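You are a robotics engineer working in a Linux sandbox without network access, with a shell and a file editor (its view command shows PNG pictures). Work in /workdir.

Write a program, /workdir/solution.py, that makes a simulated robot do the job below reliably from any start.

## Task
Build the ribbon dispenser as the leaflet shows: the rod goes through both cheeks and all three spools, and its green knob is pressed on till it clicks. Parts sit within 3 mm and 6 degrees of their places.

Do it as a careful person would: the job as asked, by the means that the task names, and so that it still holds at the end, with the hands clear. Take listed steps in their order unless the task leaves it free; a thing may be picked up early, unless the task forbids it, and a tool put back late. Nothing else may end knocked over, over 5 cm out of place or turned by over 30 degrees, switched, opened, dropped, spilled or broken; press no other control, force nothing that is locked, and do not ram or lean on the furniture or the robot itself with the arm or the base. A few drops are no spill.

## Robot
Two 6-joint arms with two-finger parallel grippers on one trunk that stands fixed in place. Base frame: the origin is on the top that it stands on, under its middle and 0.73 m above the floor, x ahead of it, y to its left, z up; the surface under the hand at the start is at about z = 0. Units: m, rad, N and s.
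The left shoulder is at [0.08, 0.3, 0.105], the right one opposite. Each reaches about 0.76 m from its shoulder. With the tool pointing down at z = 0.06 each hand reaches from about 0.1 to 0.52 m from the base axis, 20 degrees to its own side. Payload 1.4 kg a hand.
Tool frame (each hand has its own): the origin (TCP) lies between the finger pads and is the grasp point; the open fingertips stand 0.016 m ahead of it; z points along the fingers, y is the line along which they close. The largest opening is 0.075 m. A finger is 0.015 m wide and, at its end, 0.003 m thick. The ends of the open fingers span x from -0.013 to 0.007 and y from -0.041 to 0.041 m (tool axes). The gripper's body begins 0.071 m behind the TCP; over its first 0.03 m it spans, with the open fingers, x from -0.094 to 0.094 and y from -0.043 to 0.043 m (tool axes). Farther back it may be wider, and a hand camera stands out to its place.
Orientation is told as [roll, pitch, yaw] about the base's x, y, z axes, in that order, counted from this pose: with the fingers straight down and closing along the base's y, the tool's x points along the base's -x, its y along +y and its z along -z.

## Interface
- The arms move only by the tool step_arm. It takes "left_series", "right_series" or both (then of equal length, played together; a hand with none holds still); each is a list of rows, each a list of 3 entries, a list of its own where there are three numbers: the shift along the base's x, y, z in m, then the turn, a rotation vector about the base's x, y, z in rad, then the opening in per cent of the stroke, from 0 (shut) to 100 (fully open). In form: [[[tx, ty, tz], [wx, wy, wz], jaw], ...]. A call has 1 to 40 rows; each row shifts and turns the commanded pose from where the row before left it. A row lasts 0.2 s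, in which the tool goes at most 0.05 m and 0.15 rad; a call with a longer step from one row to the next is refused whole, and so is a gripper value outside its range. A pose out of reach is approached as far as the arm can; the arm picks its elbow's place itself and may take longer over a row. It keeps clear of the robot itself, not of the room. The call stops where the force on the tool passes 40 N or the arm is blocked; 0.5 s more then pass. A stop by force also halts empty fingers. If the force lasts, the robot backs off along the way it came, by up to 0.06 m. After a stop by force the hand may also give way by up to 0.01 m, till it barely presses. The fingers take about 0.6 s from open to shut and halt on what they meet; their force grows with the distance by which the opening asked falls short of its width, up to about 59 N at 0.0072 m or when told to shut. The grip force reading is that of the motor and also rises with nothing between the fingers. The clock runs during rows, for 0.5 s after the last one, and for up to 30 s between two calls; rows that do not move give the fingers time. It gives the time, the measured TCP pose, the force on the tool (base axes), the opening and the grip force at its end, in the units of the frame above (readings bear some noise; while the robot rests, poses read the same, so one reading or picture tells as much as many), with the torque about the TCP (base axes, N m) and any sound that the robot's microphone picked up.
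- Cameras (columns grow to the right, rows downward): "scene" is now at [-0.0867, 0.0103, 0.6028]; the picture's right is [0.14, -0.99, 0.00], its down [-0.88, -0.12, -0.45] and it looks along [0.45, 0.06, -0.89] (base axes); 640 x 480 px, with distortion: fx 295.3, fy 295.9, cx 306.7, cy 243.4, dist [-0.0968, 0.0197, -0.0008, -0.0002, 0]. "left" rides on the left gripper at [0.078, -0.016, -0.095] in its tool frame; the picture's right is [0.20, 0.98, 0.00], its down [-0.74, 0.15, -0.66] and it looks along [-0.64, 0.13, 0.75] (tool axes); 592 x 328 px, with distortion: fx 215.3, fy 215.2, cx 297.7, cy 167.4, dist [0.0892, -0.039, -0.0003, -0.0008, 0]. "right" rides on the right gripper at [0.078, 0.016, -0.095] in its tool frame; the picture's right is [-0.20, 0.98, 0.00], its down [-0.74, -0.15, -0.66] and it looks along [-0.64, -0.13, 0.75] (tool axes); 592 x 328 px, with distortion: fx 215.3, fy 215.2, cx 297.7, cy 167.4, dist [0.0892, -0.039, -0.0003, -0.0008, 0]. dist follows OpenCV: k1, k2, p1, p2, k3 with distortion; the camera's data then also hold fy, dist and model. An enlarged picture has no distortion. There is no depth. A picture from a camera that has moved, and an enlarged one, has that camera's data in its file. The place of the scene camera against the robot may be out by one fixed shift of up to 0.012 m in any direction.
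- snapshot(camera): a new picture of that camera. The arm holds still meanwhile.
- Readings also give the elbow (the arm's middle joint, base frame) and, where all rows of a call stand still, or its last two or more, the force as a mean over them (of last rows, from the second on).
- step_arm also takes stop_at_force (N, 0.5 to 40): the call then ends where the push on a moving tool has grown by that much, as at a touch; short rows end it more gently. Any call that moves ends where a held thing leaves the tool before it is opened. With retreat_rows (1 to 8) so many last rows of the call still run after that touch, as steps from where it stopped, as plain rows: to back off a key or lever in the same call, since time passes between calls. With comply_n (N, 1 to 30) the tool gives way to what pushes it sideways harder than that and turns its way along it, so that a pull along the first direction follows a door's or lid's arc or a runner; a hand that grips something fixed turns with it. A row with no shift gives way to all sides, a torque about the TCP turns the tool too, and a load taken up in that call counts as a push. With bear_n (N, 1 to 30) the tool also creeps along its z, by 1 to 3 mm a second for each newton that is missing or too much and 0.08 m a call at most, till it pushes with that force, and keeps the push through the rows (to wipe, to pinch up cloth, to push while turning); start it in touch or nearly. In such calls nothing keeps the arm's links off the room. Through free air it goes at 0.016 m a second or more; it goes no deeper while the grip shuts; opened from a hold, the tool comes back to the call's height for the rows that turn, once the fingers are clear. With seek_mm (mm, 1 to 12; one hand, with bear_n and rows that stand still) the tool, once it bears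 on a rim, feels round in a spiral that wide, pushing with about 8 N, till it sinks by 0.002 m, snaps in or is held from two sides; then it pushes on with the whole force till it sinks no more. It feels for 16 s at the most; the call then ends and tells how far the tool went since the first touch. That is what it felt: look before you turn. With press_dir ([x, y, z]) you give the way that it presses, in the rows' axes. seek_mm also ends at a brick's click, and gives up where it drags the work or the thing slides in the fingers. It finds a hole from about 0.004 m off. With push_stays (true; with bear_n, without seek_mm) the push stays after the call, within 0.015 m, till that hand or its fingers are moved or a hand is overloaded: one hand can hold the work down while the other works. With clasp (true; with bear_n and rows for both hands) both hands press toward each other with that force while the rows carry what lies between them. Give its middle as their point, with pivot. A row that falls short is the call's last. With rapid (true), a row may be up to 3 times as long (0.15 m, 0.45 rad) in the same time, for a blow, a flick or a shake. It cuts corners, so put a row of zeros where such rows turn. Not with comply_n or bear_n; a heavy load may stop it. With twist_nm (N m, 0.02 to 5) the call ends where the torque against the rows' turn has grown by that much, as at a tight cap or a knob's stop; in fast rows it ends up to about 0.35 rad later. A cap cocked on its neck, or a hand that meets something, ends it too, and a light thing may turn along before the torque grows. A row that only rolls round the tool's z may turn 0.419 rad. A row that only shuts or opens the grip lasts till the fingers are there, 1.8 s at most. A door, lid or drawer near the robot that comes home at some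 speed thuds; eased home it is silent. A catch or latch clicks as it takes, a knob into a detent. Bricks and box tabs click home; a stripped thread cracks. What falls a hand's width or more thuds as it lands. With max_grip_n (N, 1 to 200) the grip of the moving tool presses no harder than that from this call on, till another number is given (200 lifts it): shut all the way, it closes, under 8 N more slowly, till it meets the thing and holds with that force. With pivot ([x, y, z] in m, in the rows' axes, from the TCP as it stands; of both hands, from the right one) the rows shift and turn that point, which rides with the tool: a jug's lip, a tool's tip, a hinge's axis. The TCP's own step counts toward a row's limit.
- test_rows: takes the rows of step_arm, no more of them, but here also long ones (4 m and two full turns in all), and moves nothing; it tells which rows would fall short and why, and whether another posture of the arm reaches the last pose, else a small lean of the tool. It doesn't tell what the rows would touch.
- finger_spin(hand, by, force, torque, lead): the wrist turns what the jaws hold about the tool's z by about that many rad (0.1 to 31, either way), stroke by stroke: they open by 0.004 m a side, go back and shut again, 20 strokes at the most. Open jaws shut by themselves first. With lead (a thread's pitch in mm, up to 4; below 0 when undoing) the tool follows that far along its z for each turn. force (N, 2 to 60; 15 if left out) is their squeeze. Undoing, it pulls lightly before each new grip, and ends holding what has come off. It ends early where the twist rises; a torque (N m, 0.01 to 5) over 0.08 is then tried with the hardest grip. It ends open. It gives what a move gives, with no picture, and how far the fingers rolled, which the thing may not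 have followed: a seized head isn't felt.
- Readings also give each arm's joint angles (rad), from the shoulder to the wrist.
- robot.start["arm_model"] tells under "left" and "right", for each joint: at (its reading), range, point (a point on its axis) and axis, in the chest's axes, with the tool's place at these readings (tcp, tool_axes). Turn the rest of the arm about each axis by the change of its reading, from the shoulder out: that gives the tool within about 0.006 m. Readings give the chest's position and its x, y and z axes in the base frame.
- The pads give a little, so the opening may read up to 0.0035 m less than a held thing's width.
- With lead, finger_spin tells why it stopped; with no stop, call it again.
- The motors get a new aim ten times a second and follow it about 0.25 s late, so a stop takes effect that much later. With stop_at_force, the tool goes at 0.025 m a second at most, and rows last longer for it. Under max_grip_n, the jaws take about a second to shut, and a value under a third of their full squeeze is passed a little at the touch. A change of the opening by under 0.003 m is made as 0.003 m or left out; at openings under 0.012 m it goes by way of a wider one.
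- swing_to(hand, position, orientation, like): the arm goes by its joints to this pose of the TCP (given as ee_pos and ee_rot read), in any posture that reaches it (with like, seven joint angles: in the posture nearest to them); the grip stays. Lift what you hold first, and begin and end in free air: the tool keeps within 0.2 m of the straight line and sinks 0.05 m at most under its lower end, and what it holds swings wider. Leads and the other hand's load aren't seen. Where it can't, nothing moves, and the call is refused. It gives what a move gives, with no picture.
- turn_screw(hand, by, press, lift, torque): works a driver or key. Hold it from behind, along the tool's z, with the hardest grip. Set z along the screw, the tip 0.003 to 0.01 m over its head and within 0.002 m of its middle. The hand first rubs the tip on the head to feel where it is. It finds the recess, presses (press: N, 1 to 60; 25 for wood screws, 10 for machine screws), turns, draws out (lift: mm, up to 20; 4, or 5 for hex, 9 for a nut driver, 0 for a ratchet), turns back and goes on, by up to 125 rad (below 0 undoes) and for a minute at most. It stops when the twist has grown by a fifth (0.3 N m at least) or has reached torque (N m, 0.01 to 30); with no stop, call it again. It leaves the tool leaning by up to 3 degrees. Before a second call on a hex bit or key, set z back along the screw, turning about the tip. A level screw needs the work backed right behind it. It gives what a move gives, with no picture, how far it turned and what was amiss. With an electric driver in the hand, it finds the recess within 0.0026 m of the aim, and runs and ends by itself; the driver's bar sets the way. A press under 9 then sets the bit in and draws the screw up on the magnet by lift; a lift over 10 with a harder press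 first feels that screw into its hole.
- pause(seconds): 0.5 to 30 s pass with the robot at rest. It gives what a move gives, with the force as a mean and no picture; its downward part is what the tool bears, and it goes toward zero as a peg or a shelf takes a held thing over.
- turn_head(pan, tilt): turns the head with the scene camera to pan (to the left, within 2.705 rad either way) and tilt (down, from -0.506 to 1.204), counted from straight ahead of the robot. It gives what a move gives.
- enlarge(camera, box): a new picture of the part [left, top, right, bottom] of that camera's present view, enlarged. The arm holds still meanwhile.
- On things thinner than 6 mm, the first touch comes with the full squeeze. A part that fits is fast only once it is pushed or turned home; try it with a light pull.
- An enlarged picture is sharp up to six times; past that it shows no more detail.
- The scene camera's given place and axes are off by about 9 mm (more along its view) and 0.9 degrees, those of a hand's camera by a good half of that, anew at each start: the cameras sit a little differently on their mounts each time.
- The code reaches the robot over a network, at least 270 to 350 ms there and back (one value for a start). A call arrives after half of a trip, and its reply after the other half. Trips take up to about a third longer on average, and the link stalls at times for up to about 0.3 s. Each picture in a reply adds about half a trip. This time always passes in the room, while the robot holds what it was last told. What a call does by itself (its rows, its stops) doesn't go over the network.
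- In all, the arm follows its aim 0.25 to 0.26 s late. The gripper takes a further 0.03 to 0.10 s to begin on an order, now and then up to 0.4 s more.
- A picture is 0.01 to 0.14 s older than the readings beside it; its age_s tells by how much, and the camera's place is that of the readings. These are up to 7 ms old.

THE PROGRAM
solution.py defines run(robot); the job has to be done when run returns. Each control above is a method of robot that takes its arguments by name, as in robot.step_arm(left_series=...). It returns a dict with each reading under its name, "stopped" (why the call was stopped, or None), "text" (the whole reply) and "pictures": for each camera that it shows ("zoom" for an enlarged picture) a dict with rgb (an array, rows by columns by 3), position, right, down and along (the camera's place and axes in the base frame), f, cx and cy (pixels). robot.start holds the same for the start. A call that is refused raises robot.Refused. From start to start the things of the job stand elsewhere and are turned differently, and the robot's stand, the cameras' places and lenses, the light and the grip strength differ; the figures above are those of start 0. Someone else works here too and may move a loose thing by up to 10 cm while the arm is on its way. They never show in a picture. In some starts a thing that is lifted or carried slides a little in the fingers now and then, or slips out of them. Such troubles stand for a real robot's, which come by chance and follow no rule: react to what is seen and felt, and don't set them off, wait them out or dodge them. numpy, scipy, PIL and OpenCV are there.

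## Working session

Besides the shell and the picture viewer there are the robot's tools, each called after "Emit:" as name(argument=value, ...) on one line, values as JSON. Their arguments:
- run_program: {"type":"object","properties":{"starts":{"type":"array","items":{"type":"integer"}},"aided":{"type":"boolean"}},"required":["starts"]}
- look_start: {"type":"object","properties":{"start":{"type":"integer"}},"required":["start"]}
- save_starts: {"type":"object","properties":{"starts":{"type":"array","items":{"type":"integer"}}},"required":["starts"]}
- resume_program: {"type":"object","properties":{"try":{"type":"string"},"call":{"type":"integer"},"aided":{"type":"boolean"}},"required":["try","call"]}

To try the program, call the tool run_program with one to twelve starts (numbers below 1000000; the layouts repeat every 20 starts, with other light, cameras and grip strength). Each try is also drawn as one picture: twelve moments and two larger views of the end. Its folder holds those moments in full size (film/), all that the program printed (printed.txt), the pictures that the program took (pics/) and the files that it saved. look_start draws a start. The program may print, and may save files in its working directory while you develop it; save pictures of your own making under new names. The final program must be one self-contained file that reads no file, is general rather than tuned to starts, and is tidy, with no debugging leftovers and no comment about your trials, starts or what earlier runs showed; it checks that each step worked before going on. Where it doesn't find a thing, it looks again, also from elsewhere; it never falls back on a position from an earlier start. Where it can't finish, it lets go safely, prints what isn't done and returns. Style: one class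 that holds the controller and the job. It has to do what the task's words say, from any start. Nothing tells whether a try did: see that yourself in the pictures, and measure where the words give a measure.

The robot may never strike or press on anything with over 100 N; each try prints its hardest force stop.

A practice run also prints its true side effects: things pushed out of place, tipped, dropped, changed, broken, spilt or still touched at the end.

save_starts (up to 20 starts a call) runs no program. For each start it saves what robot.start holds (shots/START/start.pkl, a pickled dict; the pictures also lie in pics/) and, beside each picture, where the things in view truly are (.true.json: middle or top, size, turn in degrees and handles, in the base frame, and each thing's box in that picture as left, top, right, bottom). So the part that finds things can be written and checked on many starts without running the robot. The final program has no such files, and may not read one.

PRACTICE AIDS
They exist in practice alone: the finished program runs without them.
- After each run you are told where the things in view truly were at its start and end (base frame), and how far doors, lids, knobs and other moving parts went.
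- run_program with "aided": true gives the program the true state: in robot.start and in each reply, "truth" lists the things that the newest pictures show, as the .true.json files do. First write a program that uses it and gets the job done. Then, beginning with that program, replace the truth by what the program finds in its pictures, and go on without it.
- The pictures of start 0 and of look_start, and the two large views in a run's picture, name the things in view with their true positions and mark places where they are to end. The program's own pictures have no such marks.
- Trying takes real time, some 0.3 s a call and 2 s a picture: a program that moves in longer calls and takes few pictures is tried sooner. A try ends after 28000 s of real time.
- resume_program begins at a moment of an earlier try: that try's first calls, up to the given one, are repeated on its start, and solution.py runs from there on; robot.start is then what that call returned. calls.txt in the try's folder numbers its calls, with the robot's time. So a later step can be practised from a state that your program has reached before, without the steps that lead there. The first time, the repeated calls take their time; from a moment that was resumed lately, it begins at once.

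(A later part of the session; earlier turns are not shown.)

```bash
cd /workdir && cat src/c_vision.py
```

```text
# ---------------------------------------------------------------- pictures

COLOURS = ["other", "wood", "white", "grey", "black", "red", "yellow", "blue", "green", "table"]


def ramp(value, none, full):
    return np.clip((value - none) / (full - none), 0, 1)


def log_colour(rgb):
    """Log brightness, redness and blueness."""
    level = np.log(rgb.astype(np.float32) + 8)
    return np.stack([level[..., 1], level[..., 0] - level[..., 1], level[..., 2] - level[..., 1]], -1)


def table_colour(rgb, before=None):
    """The green table's colour in this picture; all other colours are judged against it."""
    tone = log_colour(cv2.resize(rgb, None, fx=0.25, fy=0.25, interpolation=cv2.INTER_AREA)).reshape(-1, 3)
    if before is None:
        table = (tone[:, 1] < -0.05) & (tone[:, 2] < -0.03) & (tone[:, 0] > 4.2)
    else:
        table = (np.abs(tone[:, 1:] - before[1:]).max(1) < 0.09) & (tone[:, 0] > 4.0)
    if table.mean() < 0.06:
        return np.array([5.1, -0.17, -0.2]) if before is None else before
    return np.median(tone[table], 0)


def likeness(tone, rgb):
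    """How well each pixel fits each of COLOURS, from 0 to 1."""
    light, red, blue = tone[..., 0], tone[..., 1], tone[..., 2]
    glare = ramp(rgb[..., 0], 246, 252)
    grey = ramp(red, -0.08, 0.02) * ramp(red, 0.45, 0.33) * ramp(blue, -0.15, -0.03) * ramp(blue, 0.5, 0.35)
    black = grey * ramp(light, -0.35, -0.65)
    wood = ramp(red, 0.06, 0.2) * ramp(red, 1.1, 0.85) * np.maximum(ramp(blue, 0.12, 0.0), ramp(light, 0.1, 0.3))
    return np.stack([
        1 - 0.8 * np.maximum(black, 0.7 * wood),
        np.maximum(wood, glare),
        ramp(red, 0.0, 0.08) * ramp(red, 0.6, 0.4) * ramp(blue, -0.2, -0.08) * ramp(light, -1.1, -0.7),
        grey * ramp(light, 0.1, -0.1) * ramp(light, -1.2, -0.9),
        black,
        ramp(red, 0.55, 0.8) * ramp(blue, -0.3, -0.1),
        ramp(red, 0.0, 0.12) * ramp(red, 0.8, 0.6) * ramp(blue, -0.2, -0.45),
        ramp(blue, 0.22, 0.42) * ramp(red, 0.35, 0.2),
        ramp(red, -0.1, -0.25) * ramp(blue, 0.25, 0.1),
        ramp(np.abs(red), 0.16, 0.08) * ramp(np.abs(blue), 0.22, 0.12) * ramp(light, -1.2, -0.8)], -1)


def camera_pose(picture):
    axes = np.array([picture["right"], picture["down"], picture["along"]]).T
    return frame(picture["position"], Rotation.from_matrix(axes).as_matrix())


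def lens_matrix(picture):
    return np.array([[picture["f"], 0, picture["cx"]], [0, picture.get("fy", picture["f"]), picture["cy"]], [0, 0, 1]])


def make_view(picture, camera):
    """A picture without lens distortion, ready for measuring; camera is the body that took it."""
    rgb, lens = np.ascontiguousarray(picture["rgb"]), lens_matrix(picture)
    if picture.get("dist") is not None:
        rgb = cv2.undistort(rgb, lens, np.array(picture["dist"], float))
    return SimpleNamespace(rgb=rgb, smooth=cv2.GaussianBlur(rgb.astype(np.float32), (0, 0), 0.6), layers={},
                           table=table_colour(rgb, camera.table), camera=camera, size=np.array(rgb.shape[1::-1]),
                           focal=np.diag(lens)[:2].copy(), centre=lens[:2, 2])


def layer(view, blur):
    """Tone (3 channels) and colour likeness of the smoothed picture."""
    if blur not in view.layers:
        smooth = cv2.GaussianBlur(view.rgb.astype(np.float32), (0, 0), blur)
        tone = (log_colour(smooth) - view.table).astype(np.float32)
        view.layers[blur] = tone, likeness(tone, smooth).astype(np.float32)
    return view.layers[blur]


def project(view, points):
    local = apply(inverse(where(view.camera)), points)
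    return local[..., :2] / np.maximum(local[..., 2:], 1e-3) * view.focal + view.centre


def rays(view, pixels):
    flat = (np.asarray(pixels, float) - view.centre) / view.focal
    return unit(np.concatenate([flat, np.ones(flat.shape[:-1] + (1,))], -1)) @ where(view.camera)[:3, :3].T


def zoom_box(camera, points, margin):
    """The part of a camera's picture that holds these points with a margin round them."""
    size = np.array(camera.picture["rgb"].shape[1::-1])
    local = apply(inverse(where(camera)), points)
    local = np.vstack([local + margin * np.array([a, a, 0]) for a in (1, -1)])
    flat = np.clip(local[:, :2] / np.maximum(local[:, 2:], 0.02), -1.4, 1.4)
    pixels = cv2.projectPoints(np.c_[flat, np.ones(len(flat))], np.zeros(3), np.zeros(3), lens_matrix(camera.picture),
                               np.array(camera.picture["dist"], float))[0].reshape(-1, 2).clip(0, size)
    half = size * np.clip((np.ptp(pixels, axis=0) / size).max(), 1 / 6, 1) / 2
    middle = np.clip((pixels.min(0) + pixels.max(0)) / 2, half, size - half)
    return np.rint(np.r_[middle - half, middle + half]).astype(int).tolist()


# ---------------------------------------------------------------- fitting shapes to pictures
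# A body (part, hand or camera) rides on a parent or stands in the world. Its slack says how far it may be from
# where it is expected, along and about its own axes.

def slack(shift, turn):
    return np.r_[np.broadcast_to(shift, 3) * MM, np.broadcast_to(turn, 3) * DEG] + 1e-7


def attach(thing, parent, pose, play):
    thing.parent, thing.slack = parent, play
    thing.local = thing.expected = pose if parent is None else inverse(where(parent)) @ pose
    return thing


def body(name, shape, parent, pose, play):
    return attach(SimpleNamespace(name=name, shape=shape, seen=0.0, count=0), parent, pose, play)


def where(thing):
    return thing.local if thing.parent is None else where(thing.parent) @ thing.local


def lineage(thing):
    return [] if thing is None else [thing] + lineage(thing.parent)


def rides_on(thing, carrier):
    return any(link is carrier for link in lineage(thing))


def corners(thing):
    return apply(where(thing), np.vstack([part.corners for part in thing.shape.solids]))


def cast(eye, directions, scene, inset=0.0):
    """Distance to the first solid along each ray, that solid's colour, and how far its face there looks up."""
    distance, upward = np.full(len(directions), np.inf), np.ones(len(directions))
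    colour = np.zeros(len(directions), int)
    for thing in scene:
        pose, solids = where(thing), thing.shape.solids
        origin, local = apply(inverse(pose), eye), directions @ pose[:3, :3]
        middles = np.array([part.middle for part in solids]) - origin
        passes = (middles @ local.T) ** 2 > ((middles ** 2).sum(1) - [part.radius ** 2 for part in solids])[:, None]
        for k in np.flatnonzero(passes.any(1)):
            near, planes = np.flatnonzero(passes[k]), solids[k].planes
            rate = local[near] @ planes[:, :3].T + 1e-12
            reach = -(planes[:, :3] @ origin + planes[:, 3] + inset) / rate
            face = np.where(rate < 0, reach, -np.inf).argmax(1)
            enter = reach[np.arange(len(near)), face]
            hit = (enter < np.where(rate >= 0, reach, np.inf).min(1)) & (enter > 0) & (enter < distance[near])
            distance[near[hit]] = enter[hit]
            colour[near[hit]] = COLOURS.index(solids[k].colour)
            upward[near[hit]] = planes[face[hit], :3] @ pose[2, :3]
    return distance, colour, upward


def visible_edges(view, things, scene, margin, most=600, least=1.0):
    """The edge points of things that show in a view, with the colours and shades due on their two sides."""
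    camera, found = where(view.camera), []
    eye = camera[:3, 3]
    for owner, thing in enumerate(things):
        pose, edges = where(thing), thing.shape.edges
        sight = edges[:, :3] - apply(inverse(pose), eye)
        edges = edges[(sight * edges[:, 6:9]).sum(1) * (sight * edges[:, 9:]).sum(1) <= 0]
        points = apply(pose, edges[:, :3])
        pixels = project(view, points)
        along = project(view, apply(pose, edges[:, :3] + MM * edges[:, 3:6])) - pixels
        depth = (points - eye) @ camera[:3, 2]
        keep = ((pixels > 3) & (pixels < view.size - 4)).all(1) & (depth > 0.02)
        keep = np.flatnonzero(keep & (np.linalg.norm(along, axis=1) * depth > 0.25 * MM * view.focal[0]))
        keep = keep[np.linspace(0, len(keep) - 1, min(most, len(keep))).astype(int)]
        found.append((points[keep], pixels[keep], unit(along[keep])[:, ::-1] * [1, -1], np.full(len(keep), owner)))
    found = [np.concatenate(column) for column in zip(*found)]
    clear = cast(eye, unit(found[0] - eye), scene, 0.12 * MM)[0] > np.linalg.norm(found[0] - eye, axis=1)
    points, pixels, normal, owner = (column[clear] for column in found)
    across = normal * margin * (least + (1 - least) * (0.618 * np.arange(len(points)) % 1))[:, None]
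    beside = rays(view, np.vstack([pixels - across, pixels + across]))
    _, sides, upward = (values.reshape(2, -1) for values in cast(eye, beside, scene))
    shows = (sides != COLOURS.index("black")).any(0)
    return SimpleNamespace(points=points[shows], pixels=pixels[shows], normal=normal[shows], owner=owner[shows],
                           across=across[shows], sides=sides.T[shows], shading=(upward[1] - upward[0])[shows])


def contrast(step):
    return np.sqrt(step[..., 0] ** 2 + 6 * step[..., 1] ** 2 + 3 * step[..., 2] ** 2)


def edge_score(view, pixels, edges, blur):
    """How well the colours and shades on both sides of the edges agree with the picture, for rows of places."""
    tone, like = layer(view, blur)
    lights, colours, inside = [], 0.0, True
    for sign, own, other in ((-1, *edges.sides.T), (1, *edges.sides.T[::-1])):
        spot = np.rint(pixels + sign * edges.across).astype(np.int32)
        inside = inside & ((spot >= 0) & (spot < view.size)).all(-1)
        index = (spot[..., 1] * view.size[0] + spot[..., 0]) * inside
        lights.append(np.take(tone, 3 * index))
        colours = colours + (np.take(like, index * len(COLOURS) + own) - np.take(like, index * len(COLOURS) + other))
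    step = np.clip((lights[1] - lights[0]) / 0.3, -1, 1)
    shades = 0.5 * step * np.clip(edges.shading / 0.3, -1, 1) + 0.3 * np.abs(step)
    score = np.where(edges.sides[:, 0] == edges.sides[:, 1], shades, colours) * inside
    return score @ edges.weight / (edges.weight.sum() + 4)


def search(views, things, scene, mover, spread, gaps=(12, 7, 4), seed=0):
    """Moves one body, with all that rides on it, to where the things' edges fit the views best."""
    random, start, pose = np.random.default_rng(seed), mover.local, where(mover)
    riding, size = rides_on(views[0].camera, mover), 40 + 35 * int((spread > 1e-4).sum())
    twists = random.normal(size=(size, 6)) * spread * np.linspace(0, 1.5, size)[:, None] ** 0.5
    for gap in gaps:
        before, after = (pose, where(mover)) if riding else (where(mover), pose)
        outlines = [visible_edges(view, things, scene, gap, 130 + 500 // len(things), 0.25) for view in views]
        for edges in outlines:
            edges.weight = ((edges.normal @ edges.normal.T) ** 16).sum(1) ** -0.6
        score, trial = np.full(size, -np.inf), twists
        for _ in range(8):
            shifts, turns = trial[:, None, :3], rot(trial[:, 3:])
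            new = -0.002 * np.square(trial / spread).sum(1)
            for view, edges in zip(views, outlines):
                points = apply(inverse(before), edges.points)
                moved = (points - shifts) @ turns if riding else points @ turns.transpose(0, 2, 1) + shifts
                new += edge_score(view, project(view, apply(after, moved)), edges, 1 + gap / 16)
            twists, score = np.where((new > score)[:, None], trial, twists), np.maximum(new, score)
            leaders = twists[np.argsort(-score)[random.integers(size // 6, size=size)]]
            trial = twists + random.uniform(0.2, 0.9, (size, 1)) * (leaders - twists) + \
                random.uniform(0.05, 0.7, (size, 1)) * (random.permutation(twists) - random.permutation(twists))
        best = twists[score.argmax()]
        mover.local = start @ frame(best[:3], rot(best[3:]))


def sample(image, spots):
    spots = spots.astype(np.float32)
    return cv2.remap(image, spots[..., 0], spots[..., 1], cv2.INTER_LINEAR, borderMode=cv2.BORDER_REPLICATE)


def find_edges(view, edges, reach):
    """Looks across each edge point for the real edge: its offset in pixels and how clear it is."""
    if not len(edges.points):
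        return np.zeros((2, 0))
    steps = np.arange(-reach - 3, reach + 3.1, 0.5)
    line = edges.pixels[:, None] + steps[:, None] * edges.normal[:, None]
    along = edges.normal[:, None, ::-1] * [1, -1]
    rgb = sum(sample(view.smooth, line + shift * along) for shift in (-3, -1.5, 0, 1.5, 3)) / 5
    tone = log_colour(rgb) - view.table
    like, rows = likeness(tone, rgb), np.arange(len(rgb))
    fit = like[rows, :-12, edges.sides[:, 0]] * like[rows, 12:, edges.sides[:, 1]]
    level = (rgb[:, 2:-10] + rgb[:, 10:-2]) / 2 + 8
    slope = (rgb[:, 8:-4] - rgb[:, 4:-8]) / level
    slope = np.stack([slope[..., 1], slope[..., 0] - slope[..., 1], slope[..., 2] - slope[..., 1]], -1)
    same = (edges.sides[:, 0] == edges.sides[:, 1])[:, None]
    strength = contrast(slope)
    clear = fit * ramp(strength, np.where(same, 0.025, 0.06), np.where(same, 0.14, 0.35))
    middle = strength[:, 1:-1]
    peak = (middle >= strength[:, :-2]) & (middle > strength[:, 2:])
    offsets = steps[7:-7]
    merit = peak * clear[:, 1:-1] * middle ** 0.5 * np.exp(-0.5 * (offsets / (0.6 * reach)) ** 2)
    k = merit.argmax(1)
    low, top, high = strength[rows, k], strength[rows, k + 1], strength[rows, k + 2]
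    fraction = np.clip((high - low) / np.maximum(2 * (2 * top - low - high), 1e-6), -0.5, 0.5)
    return offsets[k] + 0.5 * fraction, (peak * clear[:, 1:-1])[rows, k]


def refine(views, things, scene, reaches=(6, 4, 2.5), free=None):
    """Fits the free bodies (else the things, cameras and their carriers) to the views; notes how much was seen."""
    free = free or [link for end in things + [view.camera for view in views] for link in lineage(end)]
    bodies = {b.name: b for b in free}
    slot = {name: slice(6 * i, 6 * i + 6) for i, name in enumerate(bodies)}
    spread = np.concatenate([b.slack for b in bodies.values()])
    for reach in reaches:
        measures = []
        for index, view in enumerate(views):
            eye, axes = where(view.camera)[:3, 3], where(view.camera)[:3, :3]
            edges = visible_edges(view, things, scene, 3)
            local = (edges.points - eye) @ axes
            pull = edges.normal * view.focal / local[:, 2:]
            pull = np.c_[pull, -(pull * local[:, :2]).sum(1) / local[:, 2]] @ axes.T
            row = np.zeros((len(local), len(spread)))
            for name, b in bodies.items():
                sign = np.array([float(rides_on(thing, b)) - rides_on(view.camera, b) for thing in things])
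                own = sign[edges.owner, None] * pull @ where(b)[:3, :3]
                row[:, slot[name]] = np.c_[own, np.cross(apply(inverse(where(b)), edges.points), own)]
            measures.append((row * spread, *find_edges(view, edges, reach), edges.owner, np.full(len(row), index)))
        rows, offsets, weights, owners, sources = (np.concatenate(column) for column in zip(*measures))
        drift = np.concatenate([twist_to(frame(), inverse(b.expected) @ b.local) for b in bodies.values()]) / spread
        step = np.zeros(len(spread))
        for scale in np.linspace(reach / 2, max(0.7, reach / 5), 6):
            weight = 0.3 * weights / (1 + ((offsets - rows @ step) / scale) ** 2) ** 2
            firmness = rows.T @ (rows * weight[:, None]) + np.eye(len(spread))
            step = np.linalg.solve(firmness, rows.T @ (weight * offsets) - drift)
        for name, b in bodies.items():
            twist = (step * spread)[slot[name]]
            b.local = b.local @ frame(twist[:3], rot(twist[3:]))
    found = ramp(weights, 0.05, 0.4) * (np.abs(offsets - rows @ step) < 1.3)
    for owner, thing in enumerate(things):
        parts = [found[(owners == owner) & (sources == index)] for index in range(len(views))]
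        thing.count = found[owners == owner].sum()
        thing.seen = thing.count / max((owners == owner).sum(), 10)
        thing.seen_by = {view.camera.name: (part.sum(), len(part)) for view, part in zip(views, parts)}


def lock_on(views, things, scene, mover, spreads):
    """Fits one body to the views from where it is, and after searches till two fits agree; keeps the best fit."""
    free = [mover] + [thing for thing in things if thing.parent is not None and thing is not mover]
    start, fits = [b.local for b in free], []
    for seed, spread in enumerate([None, *spreads]):
        for b, place in zip(free, start):
            b.local = place
        if spread is not None:
            search(views, things, scene, mover, spread, seed=seed)
        refine(views, things, scene, free=free)
        fits.append((sum(thing.count for thing in things), max(thing.seen for thing in things), [b.local for b in free]))
        fits.sort(key=lambda fit: -fit[0])
        if seed and fits[0][1] > 0.7 and (seed > 1 or fits[1][0] > 0.95 * fits[0][0]):
            break
    note("   lock", mover.name, [int(fit[0]) for fit in fits])
    for b, place in zip(free, fits[0][2]):
        b.local = place
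```

```bash
cd /workdir && cat src/d_find.py src/e_arms.py src/f_plan.py
```

```text
# ---------------------------------------------------------------- finding things on the table

CELL = 4 * MM
MAP_LOW, MAP_HIGH = np.array([-0.08, -0.6]), np.array([0.6, 0.56])


def table_map(view, image, height):
    """An image of the view resampled onto a grid on the table (rows along x, columns along y)."""
    xs, ys = (np.arange(low, high, CELL) for low, high in zip(MAP_LOW, MAP_HIGH))
    grid = np.stack([*np.meshgrid(xs, ys, indexing="ij"), np.full((len(xs), len(ys)), height)], -1)
    pixels = project(view, grid).astype(np.float32)
    return cv2.remap(np.ascontiguousarray(image), pixels[..., 0], pixels[..., 1], cv2.INTER_LINEAR)


def board_guesses(view, name, count):
    """Likely poses of a wooden board: rectangles of its size that are not table, with table round them."""
    tone, like = layer(view, 0.7)
    wood, table = like[..., COLOURS.index("wood")], like[..., COLOURS.index("table")]
    if name == "base":
        wood = wood * (0.6 + 0.4 * ramp(tone[..., 1], 0.33, 0.45))
    on_it = {"rod rest": ["green"], "rack": []}.get(name, list(SPOOLS))
    filled = np.max([wood] + [like[..., COLOURS.index(colour)] for colour in on_it], 0)
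    filled, table = (table_map(view, image, 0.012) for image in (filled, table))
    half = np.array(BOARDS[name]) * MM
    offsets = np.stack(np.meshgrid(*[np.arange(-33, 34) * CELL] * 2, indexing="ij"), -1)
    yaws = np.arange(0, 180, 7.5) * DEG
    scores = []
    for yaw in yaws:
        beyond = (np.abs(offsets @ rot(Z * yaw)[:2, :2]) - half).max(-1)
        inner, rim = (mask / mask.sum() for mask in (beyond < 0, (beyond > 0.005) & (beyond < 0.02)))
        scores.append(cv2.filter2D(filled, -1, inner) ** 2 * cv2.filter2D(table, -1, rim))
    best, which = np.max(scores, 0), np.argmax(scores, 0)
    guesses = []
    for _ in range(count):
        i, j = np.unravel_index(best.argmax(), best.shape)
        if best[i, j] < 0.08:
            break
        guesses.append(frame([*(MAP_LOW + CELL * np.array([i, j])), 0], rot(Z * yaws[which[i, j]])))
        cv2.circle(best, (int(j), int(i)), 12, 0, -1)
    return guesses


def blob_guesses(view, mask, height, area):
    """Middles of the patches of a mask whose size comes nearest to that area (square metres)."""
    patches = (table_map(view, mask.astype(np.float32), height) > 0.5).astype(np.uint8)
    count, _, stats, middles = cv2.connectedComponentsWithStats(patches)
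    misfit = np.abs(np.log(stats[1:, cv2.CC_STAT_AREA] * CELL ** 2 / area))
    return [np.r_[MAP_LOW + CELL * middles[1 + k, ::-1], height] for k in np.argsort(misfit) if misfit[k] < 1.8]


# ---------------------------------------------------------------- arms

HANDS = ("left", "right")
CAMERAS = ("scene", *HANDS)
JOINTS = [0, 1, 3, 4, 5, 6]
STROKE = 0.075


def other_hand(hand):
    return HANDS[hand == "left"]


def tool_axes(yaw, tilt):
    """Fingers down, then leant away from the hand's camera by tilt, then turned about the vertical (degrees)."""
    return rot(Z * yaw * DEG) @ rot(-Y * tilt * DEG) @ DOWN


def arm_model(model, chest):
    return SimpleNamespace(rest=np.array(model["at"])[JOINTS], limits=np.array(model["range"])[JOINTS],
                           points=np.array(model["point"])[JOINTS] + chest, axes=unit(np.array(model["axis"])[JOINTS]),
                           tool=frame(np.array(model["tcp"]) + chest, rot(rotvec(np.array(model["tool_axes"]).T))))


def forward(arm, angles):
    """Tool poses, Jacobians and joint places for rows of joint angles."""
    moved = np.tile(np.eye(4), (len(angles), 1, 1))
    points, axes = [], []
    for point, axis, turn in zip(arm.points, arm.axes, (angles - arm.rest).T):
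        points.append(moved[:, :3, :3] @ point + moved[:, :3, 3])
        axes.append(moved[:, :3, :3] @ axis)
        joint = np.tile(np.eye(4), (len(angles), 1, 1))
        joint[:, :3, :3] = rot(turn[:, None] * axis)
        joint[:, :3, 3] = point - joint[:, :3, :3] @ point
        moved = moved @ joint
    tool, points, axes = moved @ arm.tool, np.stack(points, 1), np.stack(axes, 1)
    return tool, np.concatenate([np.cross(axes, tool[:, None, :3, 3] - points), axes], 2).transpose(0, 2, 1), points


def solve_arm(arm, poses):
    """Joint angles for tool poses, and how far each set stays inside its limits (below 0: out of reach)."""
    poses = np.reshape(poses, (-1, 4, 4))
    wrists = poses[:, :3, :3] @ apply(inverse(arm.tool), arm.points[4]) + poses[:, :3, 3]
    bearing = heading((wrists - arm.points[0]).T) - heading(arm.points[4] - arm.points[0])
    angles = np.tile(arm.rest, (len(poses), 1))
    angles[:, 0] += bearing * np.sign(arm.axes[0, 2])
    left_over = forward(arm, angles)[0][:, :3, :3].transpose(0, 2, 1) @ poses[:, :3, :3]
    roll = np.arctan2(left_over[:, 1, 0] - left_over[:, 0, 1], left_over[:, 0, 0] + left_over[:, 1, 1])
    angles[:, 5] += roll * np.sign(arm.axes[5] @ arm.tool[:3, 2])
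    for _ in range(16):
        tool, jacobian, _ = forward(arm, angles)
        miss = np.c_[poses[:, :3, 3] - tool[:, :3, 3], rotvec(poses[:, :3, :3] @ tool[:, :3, :3].transpose(0, 2, 1))]
        if np.abs(miss).max() < 1e-5:
            break
        across = jacobian.transpose(0, 2, 1)
        step = np.linalg.solve(across @ jacobian + 1e-5 * np.eye(6), across @ miss[..., None])[..., 0]
        angles += step * np.minimum(1, 0.4 / (np.abs(step).max(1, keepdims=True) + 1e-9))
    angles[:, 5] = wrap(angles[:, 5])
    margin = np.minimum(angles - arm.limits[:, 0], arm.limits[:, 1] - angles).min(1)
    margin = np.min([margin, angles[:, 2] - 0.3, angles[:, 1] + 0.78], 0)
    return angles, np.where(np.abs(miss).max(1) < 1e-3, margin, -1.0)


def arm_shape(arm, angles):
    """Shoulder, upper arm and forearm in the world's frame."""
    points = forward(arm, angles[None])[2][0] / MM
    points = [points[0] * [1, 1, 0], *points[1:5]]
    ball = 34 * np.vstack([np.eye(3), -np.eye(3)]) @ rot(Z * (heading(points[3] - points[0]) + np.pi / 4)).T
    return union(*[solid(np.vstack([a + ball, b + ball]), "other", False) for a, b in zip(points, points[1:])])


def clearance(points, scene):
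    """How near any of these points comes to the table or to a thing."""
    nearest = points[:, 2].min()
    for thing in scene:
        local = apply(inverse(where(thing)), points)
        for part in thing.shape.solids:
            near = local[np.linalg.norm(local - part.middle, axis=1) < part.radius + max(nearest, 0)]
            if len(near):
                nearest = min(nearest, (near @ part.planes[:, :3].T + part.planes[:, 3]).max(1).min())
    return nearest


# ---------------------------------------------------------------- where parts wait and where they go

ON_TABLE = slack((3, 3, 0.2), (0.1, 0.1, 2))
SHIFTED = slack((10, 10, 0), (0, 0, 5))
IN_SLOT = slack(0.4, (0.7, 2, 0.7))
IN_BAY = slack(0.5, (0, 1, 1))
IN_TROUGH = slack((5, 1, 1), (0, 2, 2))
WAITING = {"cheek 1": ("rack", (26, 0, 15 + HOLE), IN_SLOT), "cheek 2": ("rack", (-26, 0, 15 + HOLE), IN_SLOT),
           "red": ("spool rest", (56, 0, 36), IN_TROUGH), "yellow": ("spool rest", (-60, 0, 36), IN_TROUGH),
           "blue": ("spool rest", (-4, 0, 36), IN_TROUGH), "rod": ("rod rest", (79.5, 26, 22.5), IN_TROUGH),
           "knob": ("rod rest", (-70, -24, 22), IN_TROUGH)}
PLACES = {"cheek 1": -SLOT, "cheek 2": SLOT, "rod": 0.081, "knob": -0.083,
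          **{colour: bay * MM for colour, (_, bay) in SPOOLS.items()}}
WORK_SPOT, WORK_YAW = np.array([0.22, 0.02]), -90 * DEG
HOVER = 0.035


def raised(pose, height):
    return nudge(pose, [0, 0, height, 0, 0, 0])


def grips(name):
    """Ways to hold a part: the tool's pose in the part's frame. The final ones serve to fit the part."""
    def family(yaws, tilts, spot, pad, width, final, cost=0.0):
        return [SimpleNamespace(pose=frame((spot - tool_axes(yaw, tilt) @ pad) * MM, tool_axes(yaw, tilt)), cost=cost,
                                width=width * MM, opening=min((width + 22) * MM, STROKE), final=final,
                                tilt=35 * (final and name in ("rod", "knob")))
                for yaw in yaws for tilt in tilts]
    faces, sides = (90, -90), (0, 180)
    if name == "base":
        return family(sides, (0, 15), (0, 0, PLATE + 3), (3, 0, 16), 54, True)
    if name in CHEEKS:
        return family(faces, (-10, 0, 10, 20, 30), (0, 0, 12), (-3, 0, 3), 8, True)
    if name in SPOOLS:
        return family(faces, (0,), (0, 0, 15), (-2, 0, 0), SPOOLS[name][0], True)
    if name == "rod":
        return family((180,), (35,), (2, 0, 0), (0, 0, 6), 24, True) + \
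            family(sides, (-20, 0, 20, 35), (-30, 0, 0), (0, 0, 11), 10, False)
    return family((0,), (35,), (-1, 0, 0), (2, 0, 10), 24, True) + \
        family(faces, (-15, 0, 20, 35), (0, 0, 0), (0, 0, 10), 22, False) + \
        family(sides, (-15, 0, 20), (0, 0, 0), (0, 0, 10), 24, False)


def equivalents(name, pose):
    """The poses in which a part looks the same."""
    if name in CHEEKS:
        return [pose, pose @ frame(axes=rot(Z * np.pi))]
    if name == "base":
        return [pose]
    turns = [pose @ frame(axes=rot(X * turn)) for turn in np.arange(0, 360, 10) * DEG]
    return turns + [turn @ frame(axes=rot(Z * np.pi)) for turn in turns] * (name in SPOOLS)


def hand_points(gap, camera):
    """Points spread through a hand, for testing what it would touch."""
    return np.vstack([(part.corners[:, None] * share + part.corners * (1 - share))[np.triu_indices(len(part.corners))]
                      for part in hand_shape(gap, camera).solids for share in (0.3, 0.7)])


def board_gaps(spots, yaws, obstacles):
    """For the base at each spot and yaw, its distance to each obstacle (middle, yaw, half size, height)."""
    gaps = []
    for middle, yaw, half, _ in obstacles:
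        offset, turn = spots - middle, yaws - yaw
        mixing = np.abs([np.cos(turn), np.sin(turn)])
        apart = [np.abs(offset[..., 0] * np.cos(along + k * np.pi / 2) + offset[..., 1] * np.sin(along + k * np.pi / 2))
                 - own[k] - other[0] * mixing[k] - other[1] * mixing[1 - k]
                 for along, own, other in ((yaws, np.array(BOARDS["base"]) * MM, half),
                                           (yaw, half, np.array(BOARDS["base"]) * MM)) for k in (0, 1)]
        gaps.append(np.max(np.broadcast_arrays(*apart), 0))
    return np.stack(gaps, -1)


def grid(*ranges):
    return np.stack(np.meshgrid(*ranges, indexing="ij"), -1).reshape(-1, len(ranges))


def work_place(obstacles):
    """Where the base is free and lies across between the arms, with the knob's end on the left: x, y and yaw."""
    places = grid(np.arange(0.13, 0.33, 0.005), np.arange(-0.08, 0.12, 0.005), WORK_YAW + np.arange(-20, 21, 5) * DEG)
    room = board_gaps(places[:, :2], places[:, 2], obstacles).min(-1)
    cost = np.linalg.norm((places[:, :2] - WORK_SPOT) * [1, 1.5], axis=1) + 0.15 * np.abs(places[:, 2] - WORK_YAW)
    return places[np.argmin(cost + 4 * np.maximum(0, 0.02 - room))]


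def base_way(start, end, obstacles):
    """Places from start to end that keep the base off the obstacles, or else over the lowest; and their heights."""
    vias = grid(np.arange(0.1, 0.34, 0.02), np.arange(-0.16, 0.17, 0.02), [0, 0.15, 0.5], [0, 0.15, 0.5])
    turn = end[2] - start[2]
    stops = [np.broadcast_to(start, (len(vias), 3)), np.c_[vias[:, :2], start[2] + turn * vias[:, 2]],
             np.c_[vias[:, :2], end[2] - turn * vias[:, 3]], np.broadcast_to(end, (len(vias), 3))]
    ways = np.concatenate([np.linspace(a, b, 13, axis=1)[:, 1:] for a, b in zip(stops, stops[1:])], 1)
    gaps = board_gaps(ways[..., :2], ways[..., 2], obstacles)
    tops = np.array([obstacle[3] for obstacle in obstacles])
    length = np.linalg.norm(vias[:, :2] - start[:2], axis=1) + np.linalg.norm(vias[:, :2] - end[:2], axis=1)
    best = np.argmin((ramp(gaps, 0.025, -0.01) ** 2 * tops).sum((1, 2)) + 0.1 * length)
    return ways[best], ((gaps[best] < 0.008) * tops).max(-1)
```

```bash
cd /workdir && head -c 28000 src/g_control.py
```

```text
# ---------------------------------------------------------------- the robot at work

class DispenserBuilder:
    """Keeps a model of the hands and the parts, fits it to what the cameras see and moves by it."""

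    def __init__(self, robot):
        self.robot, self.reading = robot, robot.start
        self.shapes, self.things = all_shapes(), {}
        self.hands, self.cameras = {}, {}
        for name in HANDS:
            hand = self.hands[name] = body(name + " hand", None, None, self.read_pose(name), slack(8, 3))
            hand.arm = arm_model(robot.start["arm_model"][name], robot.start["chest position"])
            hand.links = body(name + " arm", None, None, frame(), slack(0, 0))
            hand.errors, hand.opening, hand.load, hand.grip = np.zeros(9), STROKE, None, None
            hand.command, hand.sag, hand.side = hand.local, np.zeros(6), np.sign(hand.local[1, 3])
        for name, picture in robot.start["pictures"].items():
            camera = self.cameras[name] = body(name, None, self.hands.get(name), camera_pose(picture), slack(0, 0))
            camera.picture, camera.table = picture, table_colour(picture["rgb"])
        shoulders = [hand.arm.points[0] for hand in self.hands.values()]
        self.stand = body("stand", stand_shape(shoulders), None, frame(), slack(0, 0))
        self.follow_readings()

    # ------------------------------------------------------------ readings and motion

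    def read_pose(self, hand):
        axes = Rotation.from_euler("xyz", self.reading[hand + "_ee_rot"]).as_matrix() @ DOWN
        return frame(self.reading[hand + "_ee_pos"], axes)

    def angles(self, hand):
        return np.array(self.reading[hand + "_joint angles"])[JOINTS]

    def gap(self, hand):
        return self.reading[hand + "_finger_gap"]

    def error_effect(self, hand, angles):
        """How offsets of the six joints and of the arm's foot move the tool away from its reading."""
        return np.c_[forward(self.hands[hand].arm, angles[None])[1][0], np.eye(6, 3)]

    def follow_readings(self):
        for name, hand in self.hands.items():
            error = self.error_effect(name, self.angles(name)) @ hand.errors
            hand.local = hand.expected = nudge(self.read_pose(name), error)
            hand.shape = hand_shape(self.gap(name), self.cameras[name].local)
            hand.links.shape = arm_shape(hand.arm, self.angles(name))

    def learn_errors(self):
        for name, hand in self.hands.items():
            effect = self.error_effect(name, self.angles(name))
            spread = effect * np.r_[[1.0 * DEG] * 6, [2 * MM] * 3] ** 2
            hand.errors = hand.errors + spread.T @ np.linalg.solve(spread @ effect.T, twist_to(hand.expected, hand.local))
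            note("   hand", name, show(twist_to(hand.expected, hand.local)), "error", show(twist_to(self.read_pose(name), hand.local)), self.angles(name).tolist()) if not np.allclose(hand.expected, hand.local) else None
            hand.expected = hand.local

    def aims(self, hand, poses):
        """The commands at which the tool truly comes to rest in these poses."""
        gripper, read = self.hands[hand], poses
        for _ in range(3 if poses else 0):
            angles, margin = solve_arm(gripper.arm, read)
            angles[margin < -0.3] = self.angles(hand)
            read = [nudge(pose, -self.error_effect(hand, row) @ gripper.errors) for pose, row in zip(poses, angles)]
        return [nudge(pose, -gripper.sag) for pose in read]

    def commands(self, hand, path, pace, shake):
        """Commands that lead through these poses at pace metres a row; a fading shake frees the joints' friction."""
        poses = [self.hands[hand].command]
        for goal in self.aims(hand, path):
            last, twist = poses[-1], twist_to(poses[-1], goal)
            count = 1 + int(max(np.linalg.norm(twist[:3]) / pace, np.linalg.norm(twist[3:]) / min(0.14, 12 * pace)))
            poses += [nudge(last, twist * (k + 1) / count) for k in range(count)]
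        if shake:
            poses += poses[-1:] * 5
            quiver = self.error_effect(hand, self.angles(hand))[:, :6] @ [1, 1, -1, 1, 1, 1] * shake
            sizes = [(-1) ** k * min(k, 1, (len(poses) - 1 - k) / 5) for k in range(len(poses))]
            poses = [nudge(pose, size * quiver) for pose, size in zip(poses, sizes)]
        return poses

    def move(self, paths, pace=0.03, shake=0.0, **options):
        """Leads one hand or both along their paths; tells whether they went all the way."""
        series = {}
        for name, path in paths.items():
            hand, poses = self.hands[name], self.commands(name, path, pace, shake)
            steps = [twist_to(*pair).tolist() for pair in zip(poses, poses[1:] or poses)]
            series[name + "_series"] = [[step[:3], step[3:], float(100 * hand.opening / STROKE)] for step in steps]
            hand.command = poses[-1]
        length = max(map(len, series.values()))
        for rows in series.values():
            rows += [[[0, 0, 0], [0, 0, 0], rows[-1][2]]] * (length - len(rows))
        for first in range(0, length, 40):
            self.reading = self.robot.step_arm(**{key: rows[first:first + 40] for key, rows in series.items()}, **options)
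            short = self.reading["stopped"] or "out of reach" in self.reading["text"]
            if short:
                for name in paths:
                    self.hands[name].command = self.read_pose(name)
                break
        self.follow_readings()
        return not short

    def route(self, hand, goal, height=0.115):
        """Up, over by the joints at a safe height, and down to the goal."""
        arm, start = self.hands[hand].arm, self.hands[hand].local
        ends = []
        for pose in (start, goal):
            lifts = np.linspace(max(height - pose[2, 3], 0), 0, 8)
            angles, margin = solve_arm(arm, [raised(pose, lift) for lift in lifts])
            ends.append(angles[np.argmax(np.minimum(margin, 0.03))])
        count = 2 + int(np.abs(ends[1] - ends[0]).max() / 0.13)
        return [*forward(arm, np.linspace(*ends, count))[0], goal]

    def park(self, *hands):
        paths = {}
        for hand in hands:
            side = self.hands[hand].side
            goal = frame(self.hands[hand].arm.points[0] * [1, 1, 0] + [0.15, 0.11 * side, 0.13], tool_axes(10 * side, 0))
            if np.linalg.norm(twist_to(self.hands[hand].local, goal)[:3]) > 0.02:
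                paths[hand] = self.route(hand, goal)
        if paths:
            self.move(paths, 0.045)

    def watch(self, hand):
        """Brings a free hand to where its camera looks along the base from that hand's end."""
        gripper, middle = self.hands[hand], where(self.things["base"])[:3, 3]
        busy = np.clip((self.hands[other_hand(hand)].local[1, 3] - middle[1]) * gripper.side, 0, 0.08)
        spot = np.array([max(middle[0], 0.27), middle[1] + (0.21 + busy) * gripper.side, 0.115])
        goal = frame(spot, tool_axes(heading(middle - spot) / DEG, 25))
        gripper.opening = STROKE
        if np.linalg.norm(twist_to(gripper.local, goal)[:3]) > 0.03:
            self.go(hand, self.route(hand, goal), 0.04)

    # ------------------------------------------------------------ looking

    def scene(self):
        robot = [part for hand in self.hands.values() for part in (hand, hand.links)]
        return [*self.things.values(), *robot, self.stand]

    def view(self, camera, points=None, margin=0.015):
        """A new picture, enlarged round the points if there are any."""
        if points is None:
            picture = self.robot.snapshot(camera=camera)["pictures"][camera]
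        else:
            box = zoom_box(self.cameras[camera], points, margin)
            picture = self.robot.enlarge(camera=camera, box=box)["pictures"]["zoom"]
        return make_view(picture, self.cameras[camera])

    def calibrate(self):
        """Finds how the hands' cameras sit by their own fingers, and the scene camera by the plates under the arms."""
        scene_camera = self.cameras["scene"]
        self.robot.turn_head(pan=0.0, tilt=float(88 * DEG - np.arctan(235 / scene_camera.picture["f"])))
        self.park(*HANDS)
        picture = self.robot.snapshot(camera="scene")["pictures"]["scene"]
        scene_camera.table = table_colour(picture["rgb"])
        attach(scene_camera, None, camera_pose(picture), slack(10, 0.6))
        views = [make_view(picture, scene_camera)]
        search(views, [self.stand], [self.stand], scene_camera, slack(12, 0.5), (5, 3, 2))
        refine(views, [self.stand], [self.stand], (10, 6, 4))
        ends = self.stand.shape.edges[:, :3]
        self.stand.views = [self.view("scene", ends[side * ends[:, 1] > 0], 0.03) for side in (1, -1)]
        refine(self.stand.views, [self.stand], [self.stand], (20, 10, 5, 3))
        for name, hand in self.hands.items():
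            camera = self.cameras[name]
            camera.slack = slack(4, 0.3)
            views = [self.view(name, apply(hand.local, [[0, -0.05, 0], [0, 0.05, 0]]), 0.025)]
            search(views, [hand], [hand], camera, camera.slack)
            refine(views, [hand], [hand])
            attach(camera, hand, where(camera), slack(0, 0))

    def family(self, root):
        return [thing for thing in self.things.values() if rides_on(thing, root)]

    def fit_board(self, board, guess, turns, view):
        """Fits a board, with what it bears, from a guess turned in each way; tells how much the best fit shows."""
        family, fits = self.family(board), []
        for turn in [*turns, turns[0]]:
            for thing in family:
                thing.local = thing.expected
            board.local = guess @ frame(axes=rot(Z * turn * DEG))
            search([view], family, self.scene(), board, SHIFTED)
            board.expected = board.local
            refine([view], family, self.scene(), free=family)
            fits.append((np.mean([thing.seen for thing in family]), [thing.local for thing in family]))
            if fits[-1][0] == max(fit[0] for fit in fits):
                guess = board.local @ frame(axes=rot(-Z * turn * DEG))
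        share, places = max(fits, key=lambda fit: fit[0])
        for thing, place in zip(family, places):
            thing.local = place
        board.expected = board.local
        note("try", board.name, np.array([f[0] for f in fits]), versus(board))
        return share

    def find_board(self, name, overview):
        """Looks for a board on the whole table; gives the enlarged view in which it was found."""
        board = self.things[name]
        others = [where(self.things[other])[:3, 3] for other in BOARDS if other in self.things and other != name]
        for guess in board_guesses(overview, name, 5):
            if any(np.linalg.norm(guess[:3, 3] - other) < 0.05 for other in others):
                continue
            board.local = guess
            view = self.view("scene", np.vstack([corners(thing) for thing in self.family(board)]), 0.025)
            if self.fit_board(board, guess, (0, 90 if name == "rack" else 180), view) > 0.45:
                return view
        raise RuntimeError(f"the {name} is not in sight")

    def survey(self):
        """Finds the base and the holders with their parts, then fixes the scene camera's place by all of them."""
        overview, views = self.view("scene"), list(self.stand.views)
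        for name in BOARDS:
            board = self.things[name] = body(name, self.shapes[name], None, frame(), ON_TABLE)
            for part, (holder, place, play) in WAITING.items():
                if holder == name:
                    self.things[part] = body(part, self.shapes[part], board, frame(np.array(place) * MM), play)
            views.append(self.find_board(name, overview))
        refine(views, [self.stand, *self.things.values()], self.scene(), (5, 4, 3, 2.5))
        for thing in [self.cameras["scene"], *(self.things[name] for name in BOARDS)]:
            thing.expected = thing.local
        self.cameras["scene"].slack = slack(0, 0)

    def look(self, cameras, names, focus=None):
        """Fits these things, and the hands whose cameras see them, to new pictures."""
        things, scene = [self.things[name] for name in names], self.scene()
        focus = np.vstack([corners(thing) for thing in things]) if focus is None else focus
        views = [self.view(camera, focus) for camera in cameras]
        held = [thing for thing in things if any(thing is hand.load for hand in self.hands.values())]
        standing = [thing for thing in things if thing.name not in [load.name for load in held]]
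        root = lineage(standing[0])[-1] if standing else None
        for view in views:
            hand = view.camera.parent
            if hand is None:
                lock_on([view], standing, scene, root, [SHIFTED] * 2)
            else:
                lock_on([view], standing, scene, hand, [hand.slack / 2, hand.slack] * 3)
        for load in held:
            lock_on(views, [load], scene, load, [load.slack, 2.5 * load.slack] * 2)
            load.expected = load.local
        refine(views, things, scene, (4, 3, 2.5))
        self.learn_errors()
        if standing:
            root.expected = root.local = frame(root.local[:3, 3] * [1, 1, 0], rot(Z * heading(root.local[:3, 0])))

    # ------------------------------------------------------------ handling parts

    def easiest(self, hand, name, poses, grip, opening):
        """Of these poses of a part, the one at which the hand best manages this grip: its cost and its index."""
        arm, tools = self.hands[hand].arm, np.array(poses) @ grip.pose
        lean, tilt = np.arcsin(np.abs(tools[:, 2, 1]).clip(0, 1)) / DEG, np.arctan2(-tools[:, 2, 0], -tools[:, 2, 2]) / DEG
        upright = np.flatnonzero((lean < 25) & (np.abs(tilt) < 62))
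        if not len(upright):
            return np.inf, None
        both = [raised(tool, lift) for tool in tools[upright] for lift in (0, HOVER)]
        margin = solve_arm(arm, both)[1].reshape(-1, 2).min(1)
        cost = np.abs(tilt[upright] - grip.tilt) / 40 + lean[upright] / 15 + 2 * ramp(margin, 0.35, 0.05) ** 2
        others = [thing for thing in self.things.values() if not rides_on(thing, self.things[name])] + [self.stand]
        for k in np.argsort(cost):
            if margin[k] > 0.06 and clearance(apply(tools[upright[k]], self.bulk(hand, opening)), others) > MM / 2:
                return cost[k] + grip.cost, upright[k]
        return np.inf, None

    def bulk(self, hand, opening):
        if (hand, opening) not in self.shapes:
            self.shapes[hand, opening] = hand_points(opening, self.cameras[hand].local)
        return self.shapes[hand, opening]

    def best_carry(self, name, start, goal, hands, final):
        """The easiest hand and grip that take a part from one pose to another."""
        best = SimpleNamespace(cost=np.inf)
        starts, goals = equivalents(name, start), equivalents(name, goal)
        for hand in hands:
            for grip in grips(name):
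                take, first = self.easiest(hand, name, starts, grip, grip.opening) if grip.final or not final else (np.inf, None)
                put, last = self.easiest(hand, name, goals, grip, grip.width + 0.005) if take < best.cost else (np.inf, None)
                if take + 2 * put < best.cost:
                    best = SimpleNamespace(cost=take + 2 * put, hand=hand, grip=grip, goal=goals[last],
                                           turn=inverse(start) @ starts[first])
        return best

    def go(self, hand, path, pace=0.03, **options):
        """Moves a hand and makes sure that it got there with its load."""
        arrived = self.move({hand: path}, pace, **options)
        load = self.hands[hand].load
        if load is not None and self.gap(hand) < self.hands[hand].grip.width - 0.005:
            raise RuntimeError(f"the {load.name} has left the hand")
        if not arrived or path and np.linalg.norm(twist_to(self.hands[hand].local, path[-1])[:3]) > 0.02:
            raise RuntimeError(f"the {hand} hand did not get to its place")

    def settle(self, hand, pose):
        """Brings a hand to rest in free air and learns how far from its command it hangs."""
        self.go(hand, [pose], 0.006, shake=0.014)
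        self.hands[hand].sag += 0.75 * (twist_to(self.hands[hand].command, self.read_pose(hand)) - self.hands[hand].sag)
        note("   sag", show(self.hands[hand].sag), "miss", show(twist_to(pose, self.hands[hand].local)))

    def set_fingers(self, hand, opening, **options):
        self.hands[hand].opening = opening
        self.move({hand: []}, **options)

    def pick(self, name, carry, force):
        thing, hand, grip = self.things[name], self.hands[carry.hand], carry.grip
        names = [member.name for member in self.family(lineage(thing)[-1])]

        def aim():
            return where(thing) @ carry.turn @ grip.pose

        hand.opening = STROKE
        self.go(carry.hand, self.route(carry.hand, raised(aim(), HOVER + 0.015)), 0.04)
        self.settle(carry.hand, raised(aim(), HOVER + 0.015))
        self.look(["scene", carry.hand], names)
        hand.opening = grip.opening
        self.go(carry.hand, [raised(aim(), HOVER), aim()], 0.006)
        self.look([carry.hand], names)
        self.go(carry.hand, [aim()], 0.006, shake=0.009)
        self.set_fingers(carry.hand, 0, max_grip_n=force)
        if abs(self.gap(carry.hand) - grip.width + MM) > 4 * MM:
            raise RuntimeError(f"the fingers missed the {name}")
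        held = inverse(hand.local) @ where(thing) @ carry.turn
        held = frame(axes=turn_between((held @ grip.pose)[:3, 1], Y)) @ held
        held[1, 3] -= (held @ grip.pose)[1, 3]
        closing = np.abs(grip.pose[:3, 1]) > 0.5
        turn = np.where(closing, 5, 0.7) * [name in (*CHEEKS, "base"), 1, 1]
        attach(thing, hand, hand.local @ held, slack(np.where(closing, 0.5, 3), turn))
        hand.load, hand.grip = thing, grip

    def tool_for(self, hand, pose):
        """The tool's pose that brings its load to this pose."""
        return pose @ inverse(self.hands[hand].load.local)

    def release(self, hand, parent, pose, play):
        gripper = self.hands[hand]
        self.move({hand: [gripper.local]}, 0.004)
        self.set_fingers(hand, min(gripper.grip.width + 0.007, STROKE))
        attach(gripper.load, parent, pose, play)
        gripper.load = None
        self.go(hand, [raised(gripper.local, HOVER + 0.01)], 0.012)

    # ------------------------------------------------------------ the job

    def obstacles(self):
        found = [(np.zeros(2), 0.0, np.array([0.045, 0.045]), 0.3)]
        for name in ("rack", "spool rest", "rod rest"):
            board = self.things[name]
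            top = max(corners(thing)[:, 2].max() for thing in self.family(board))
            found.append((board.local[:2, 3], heading(board.local[:3, 0]), np.array(BOARDS[name]) * MM, top))
        return found

    def base_move(self, start, end, obstacles):
        """The hand, grip and way that bring the base to its work place, or as near it as one grip can."""
        best = SimpleNamespace(cost=np.inf)
        short = wrap(end[2] - start[2])
        for turn in (short, short - np.sign(short) * 2 * np.pi):
            way, tops = base_way(start, np.r_[end[:2], start[2] + turn], obstacles)
            lift = np.clip(tops[tops < 0.2].max(initial=0) + 0.012, 0.03, 0.085)
            poses = [frame((x, y, lift), rot(Z * yaw)) for x, y, yaw in [start, *way]]
            for hand in HANDS:
                for grip in grips("base"):
                    take, _ = self.easiest(hand, "base", [self.things["base"].local], grip, STROKE)
                    margin = np.minimum.accumulate(solve_arm(self.hands[hand].arm, np.array(poses) @ grip.pose)[1])
                    stops = np.flatnonzero((margin[1:] > 0.1) & ((tops == 0) | (np.arange(len(way)) == len(way) - 1)))
                    if not len(stops):
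                        continue
                    last = stops[-1]
                    rest = np.abs(way[last] - way[-1]) @ [10, 10, 1]
                    cost = 0.1 * take + 10 * (rest > 1e-6) + rest + 0.3 * abs(turn) + 20 * lift - min(margin[last + 1], 0.4)
                    if cost < best.cost:
                        best = SimpleNamespace(cost=cost, hand=hand, grip=grip, turn=frame(), poses=poses[:last + 2])
        return best

    def place_base(self):
        base = self.things["base"]
        for _ in range(4):
            obstacles = self.obstacles()
            start, end = np.r_[base.local[:2, 3], heading(base.local[:3, 0])], work_place(obstacles)
            if np.linalg.norm(end[:2] - start[:2]) < 0.015 and abs(wrap(end[2] - start[2])) < 8 * DEG:
                return
            carry = self.base_move(start, end, obstacles)
            if carry.cost == np.inf:
                break
            note("base", start, end, carry.hand, carry.cost, carry.poses[-1][:3, 3])
            self.park(*set(HANDS) - {carry.hand})
            self.pick("base", carry, 45)
            down = raised(carry.poses[-1], -carry.poses[-1][2, 3])
            path = [carry.poses[0], *carry.poses[:0:-2][::-1]]
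            self.go(carry.hand, [self.tool_for(carry.hand, pose) for pose in path], 0.018)
            self.go(carry.hand, [self.tool_for(carry.hand, raised(down, -2 * MM))], 0.006)
            self.release(carry.hand, None, down, ON_TABLE)
            self.park(carry.hand)
            self.look(["scene"], ["base"])
        raise RuntimeError("the base could not be brought between the arms")

    def fitted(self):
        return [thing.name for thing in self.family(self.things["base"])]

    def in_base(self, name):
        return inverse(where(self.things["base"])) @ where(self.things[name])

    def fetch(self, name, seat, hands):
        """Picks a part up in a grip that suits this pose in the base's frame; gives the hand and the pose."""
        base = self.things["base"]
        carry = self.best_carry(name, where(self.things[name]), where(base) @ seat, hands, True)
        if carry.cost == np.inf:
            raise RuntimeError(f"the {name} is out of reach")
        note("carry", name, carry.hand, carry.cost)
        seat = inverse(where(base)) @ carry.goal
        self.park(other_hand(carry.hand))
        self.pick(name, carry, 200 if name in ("rod", "knob") else 40)
        self.go(carry.hand, [raised(self.hands[carry.hand].local, 0.02)], 0.005)
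        return carry.hand, seat

    def lower_cheek(self, hand, seat):
        """Sets one corner of the tab into the slot, feeling across for it, then rights the cheek and pushes it home."""
        corner = frame(np.array([0, 20, -HOLE - TAB]) * MM)
        goal, outward = where(self.things["base"]) @ seat @ corner, np.sign(seat[0, 3] * seat[0, 0])

        def poses(*stops):
            return [self.tool_for(hand, goal @ frame(np.array([x * outward, y, z]) * MM, rot(-X * lean * DEG))
                                  @ inverse(corner)) for x, y, z, lean in stops]

        self.go(hand, poses((1.5, -3, 28, 7)), 0.005)
        for across in (0.5, -1.2, 2, -2.5):
            self.go(hand, poses((across, -3, 14, 7), (across, -3, 6, 7)), 0.002, shake=0.008)
            note("   corner", show(twist_to(frame(), inverse(goal) @ where(self.hands[hand].load) @ corner)))
            if (inverse(goal) @ where(self.hands[hand].load) @ corner)[2, 3] < 8.3 * MM:
                break
        self.go(hand, poses((0, 0, 3, 7), (0, 4, 3, 5), (0, 3, 0, 0), (0, -2, -3, -1), (0, 0, -3, 0)), 0.0015, shake=0.008)

    def fit_part(self, name, place):
        """Sets a cheek into its slot or a spool into its bay."""
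        base = self.things["base"]
        hand, seat = self.fetch(name, frame((place, 0, AXIS)), HANDS)
        self.go(hand, self.route(hand, self.tool_for(hand, raised(where(base) @ seat, HOVER + 0.005)), 0.14))
        self.watch(other_hand(hand))
        for _ in range(5):
            self.settle(hand, self.tool_for(hand, raised(where(base) @ seat, HOVER)))
            self.look(CAMERAS, [*self.fitted(), name])
            if name in CHEEKS:
                self.lower_cheek(hand, seat)
            else:
                path = [self.tool_for(hand, raised(where(base) @ seat, up * MM)) for up in (25, -2.5)]
                self.go(hand, path, 0.003, shake=0.008)
            self.go(hand, [self.hands[hand].local], 0.004)
            self.look(CAMERAS, [*self.fitted(), name])
            miss = twist_to(seat, self.in_base(name))
            note("SEAT", name, show(miss))
            if np.linalg.norm(miss[:3]) < 3 * MM and miss[2] < 1.5 * MM:
                self.release(hand, base, where(base) @ seat, IN_SLOT if name in CHEEKS else IN_BAY)
                return
        raise RuntimeError(f"the {name} does not go into its place")

    def rod_at(self, tip):
        """The right tool's pose that holds the rod on the dispenser's axis with its tip at this x (mm)."""
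        held = self.hands["right"]
        return self.tool_for("right", where(self.things["base"]) @ frame((tip * MM + ROD, 0, AXIS), held.roll))

    def rod_tip(self):
        """Looks where the rod's tip is: along the dispenser's axis and off it (mm)."""
        self.look(CAMERAS, [*self.fitted(), "rod"])
        note("TIP", apply(self.in_base("rod"), -ROD * X) / MM - [0, 0, AXIS / MM], self.in_base("rod")[1:3, 0] / DEG, self.things["base"].local[:2, 3] / MM)
        return (apply(self.in_base("rod"), -ROD * X) - AXIS * Z) / MM

    def aim_rod(self):
        for tip in (88, 77, 76, 76, 76):
            self.settle("right", self.rod_at(tip))
            if np.linalg.norm(self.rod_tip()[1:]) < 1.2 and tip < 80:
                break

    def push_rod(self):
        """Slides the rod in, hole by hole; tells whether it went all the way."""
        for before, behind in ((76, 60), (55, 39), (24, 8), (-13, -29), (-56, -56), (-56, -72), (-76, -82)):
            for _ in range(3):
                self.go("right", [self.rod_at(before), self.rod_at(behind)], 0.003, shake=0.009)
                if self.rod_tip()[0] < behind + 5:
                    break
            else:
                return False
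        return True

    def thread_rod(self):
        _, seat = self.fetch("rod", frame((0.088 + ROD, 0, AXIS)), ["right"])
        self.hands["right"].roll = seat[:3, :3]
        self.go("right", self.route("right", self.rod_at(100), 0.09))
        self.watch("left")
        checkpoint(self, "rod held")
        self.aim_rod()
        self.push_rod()
```

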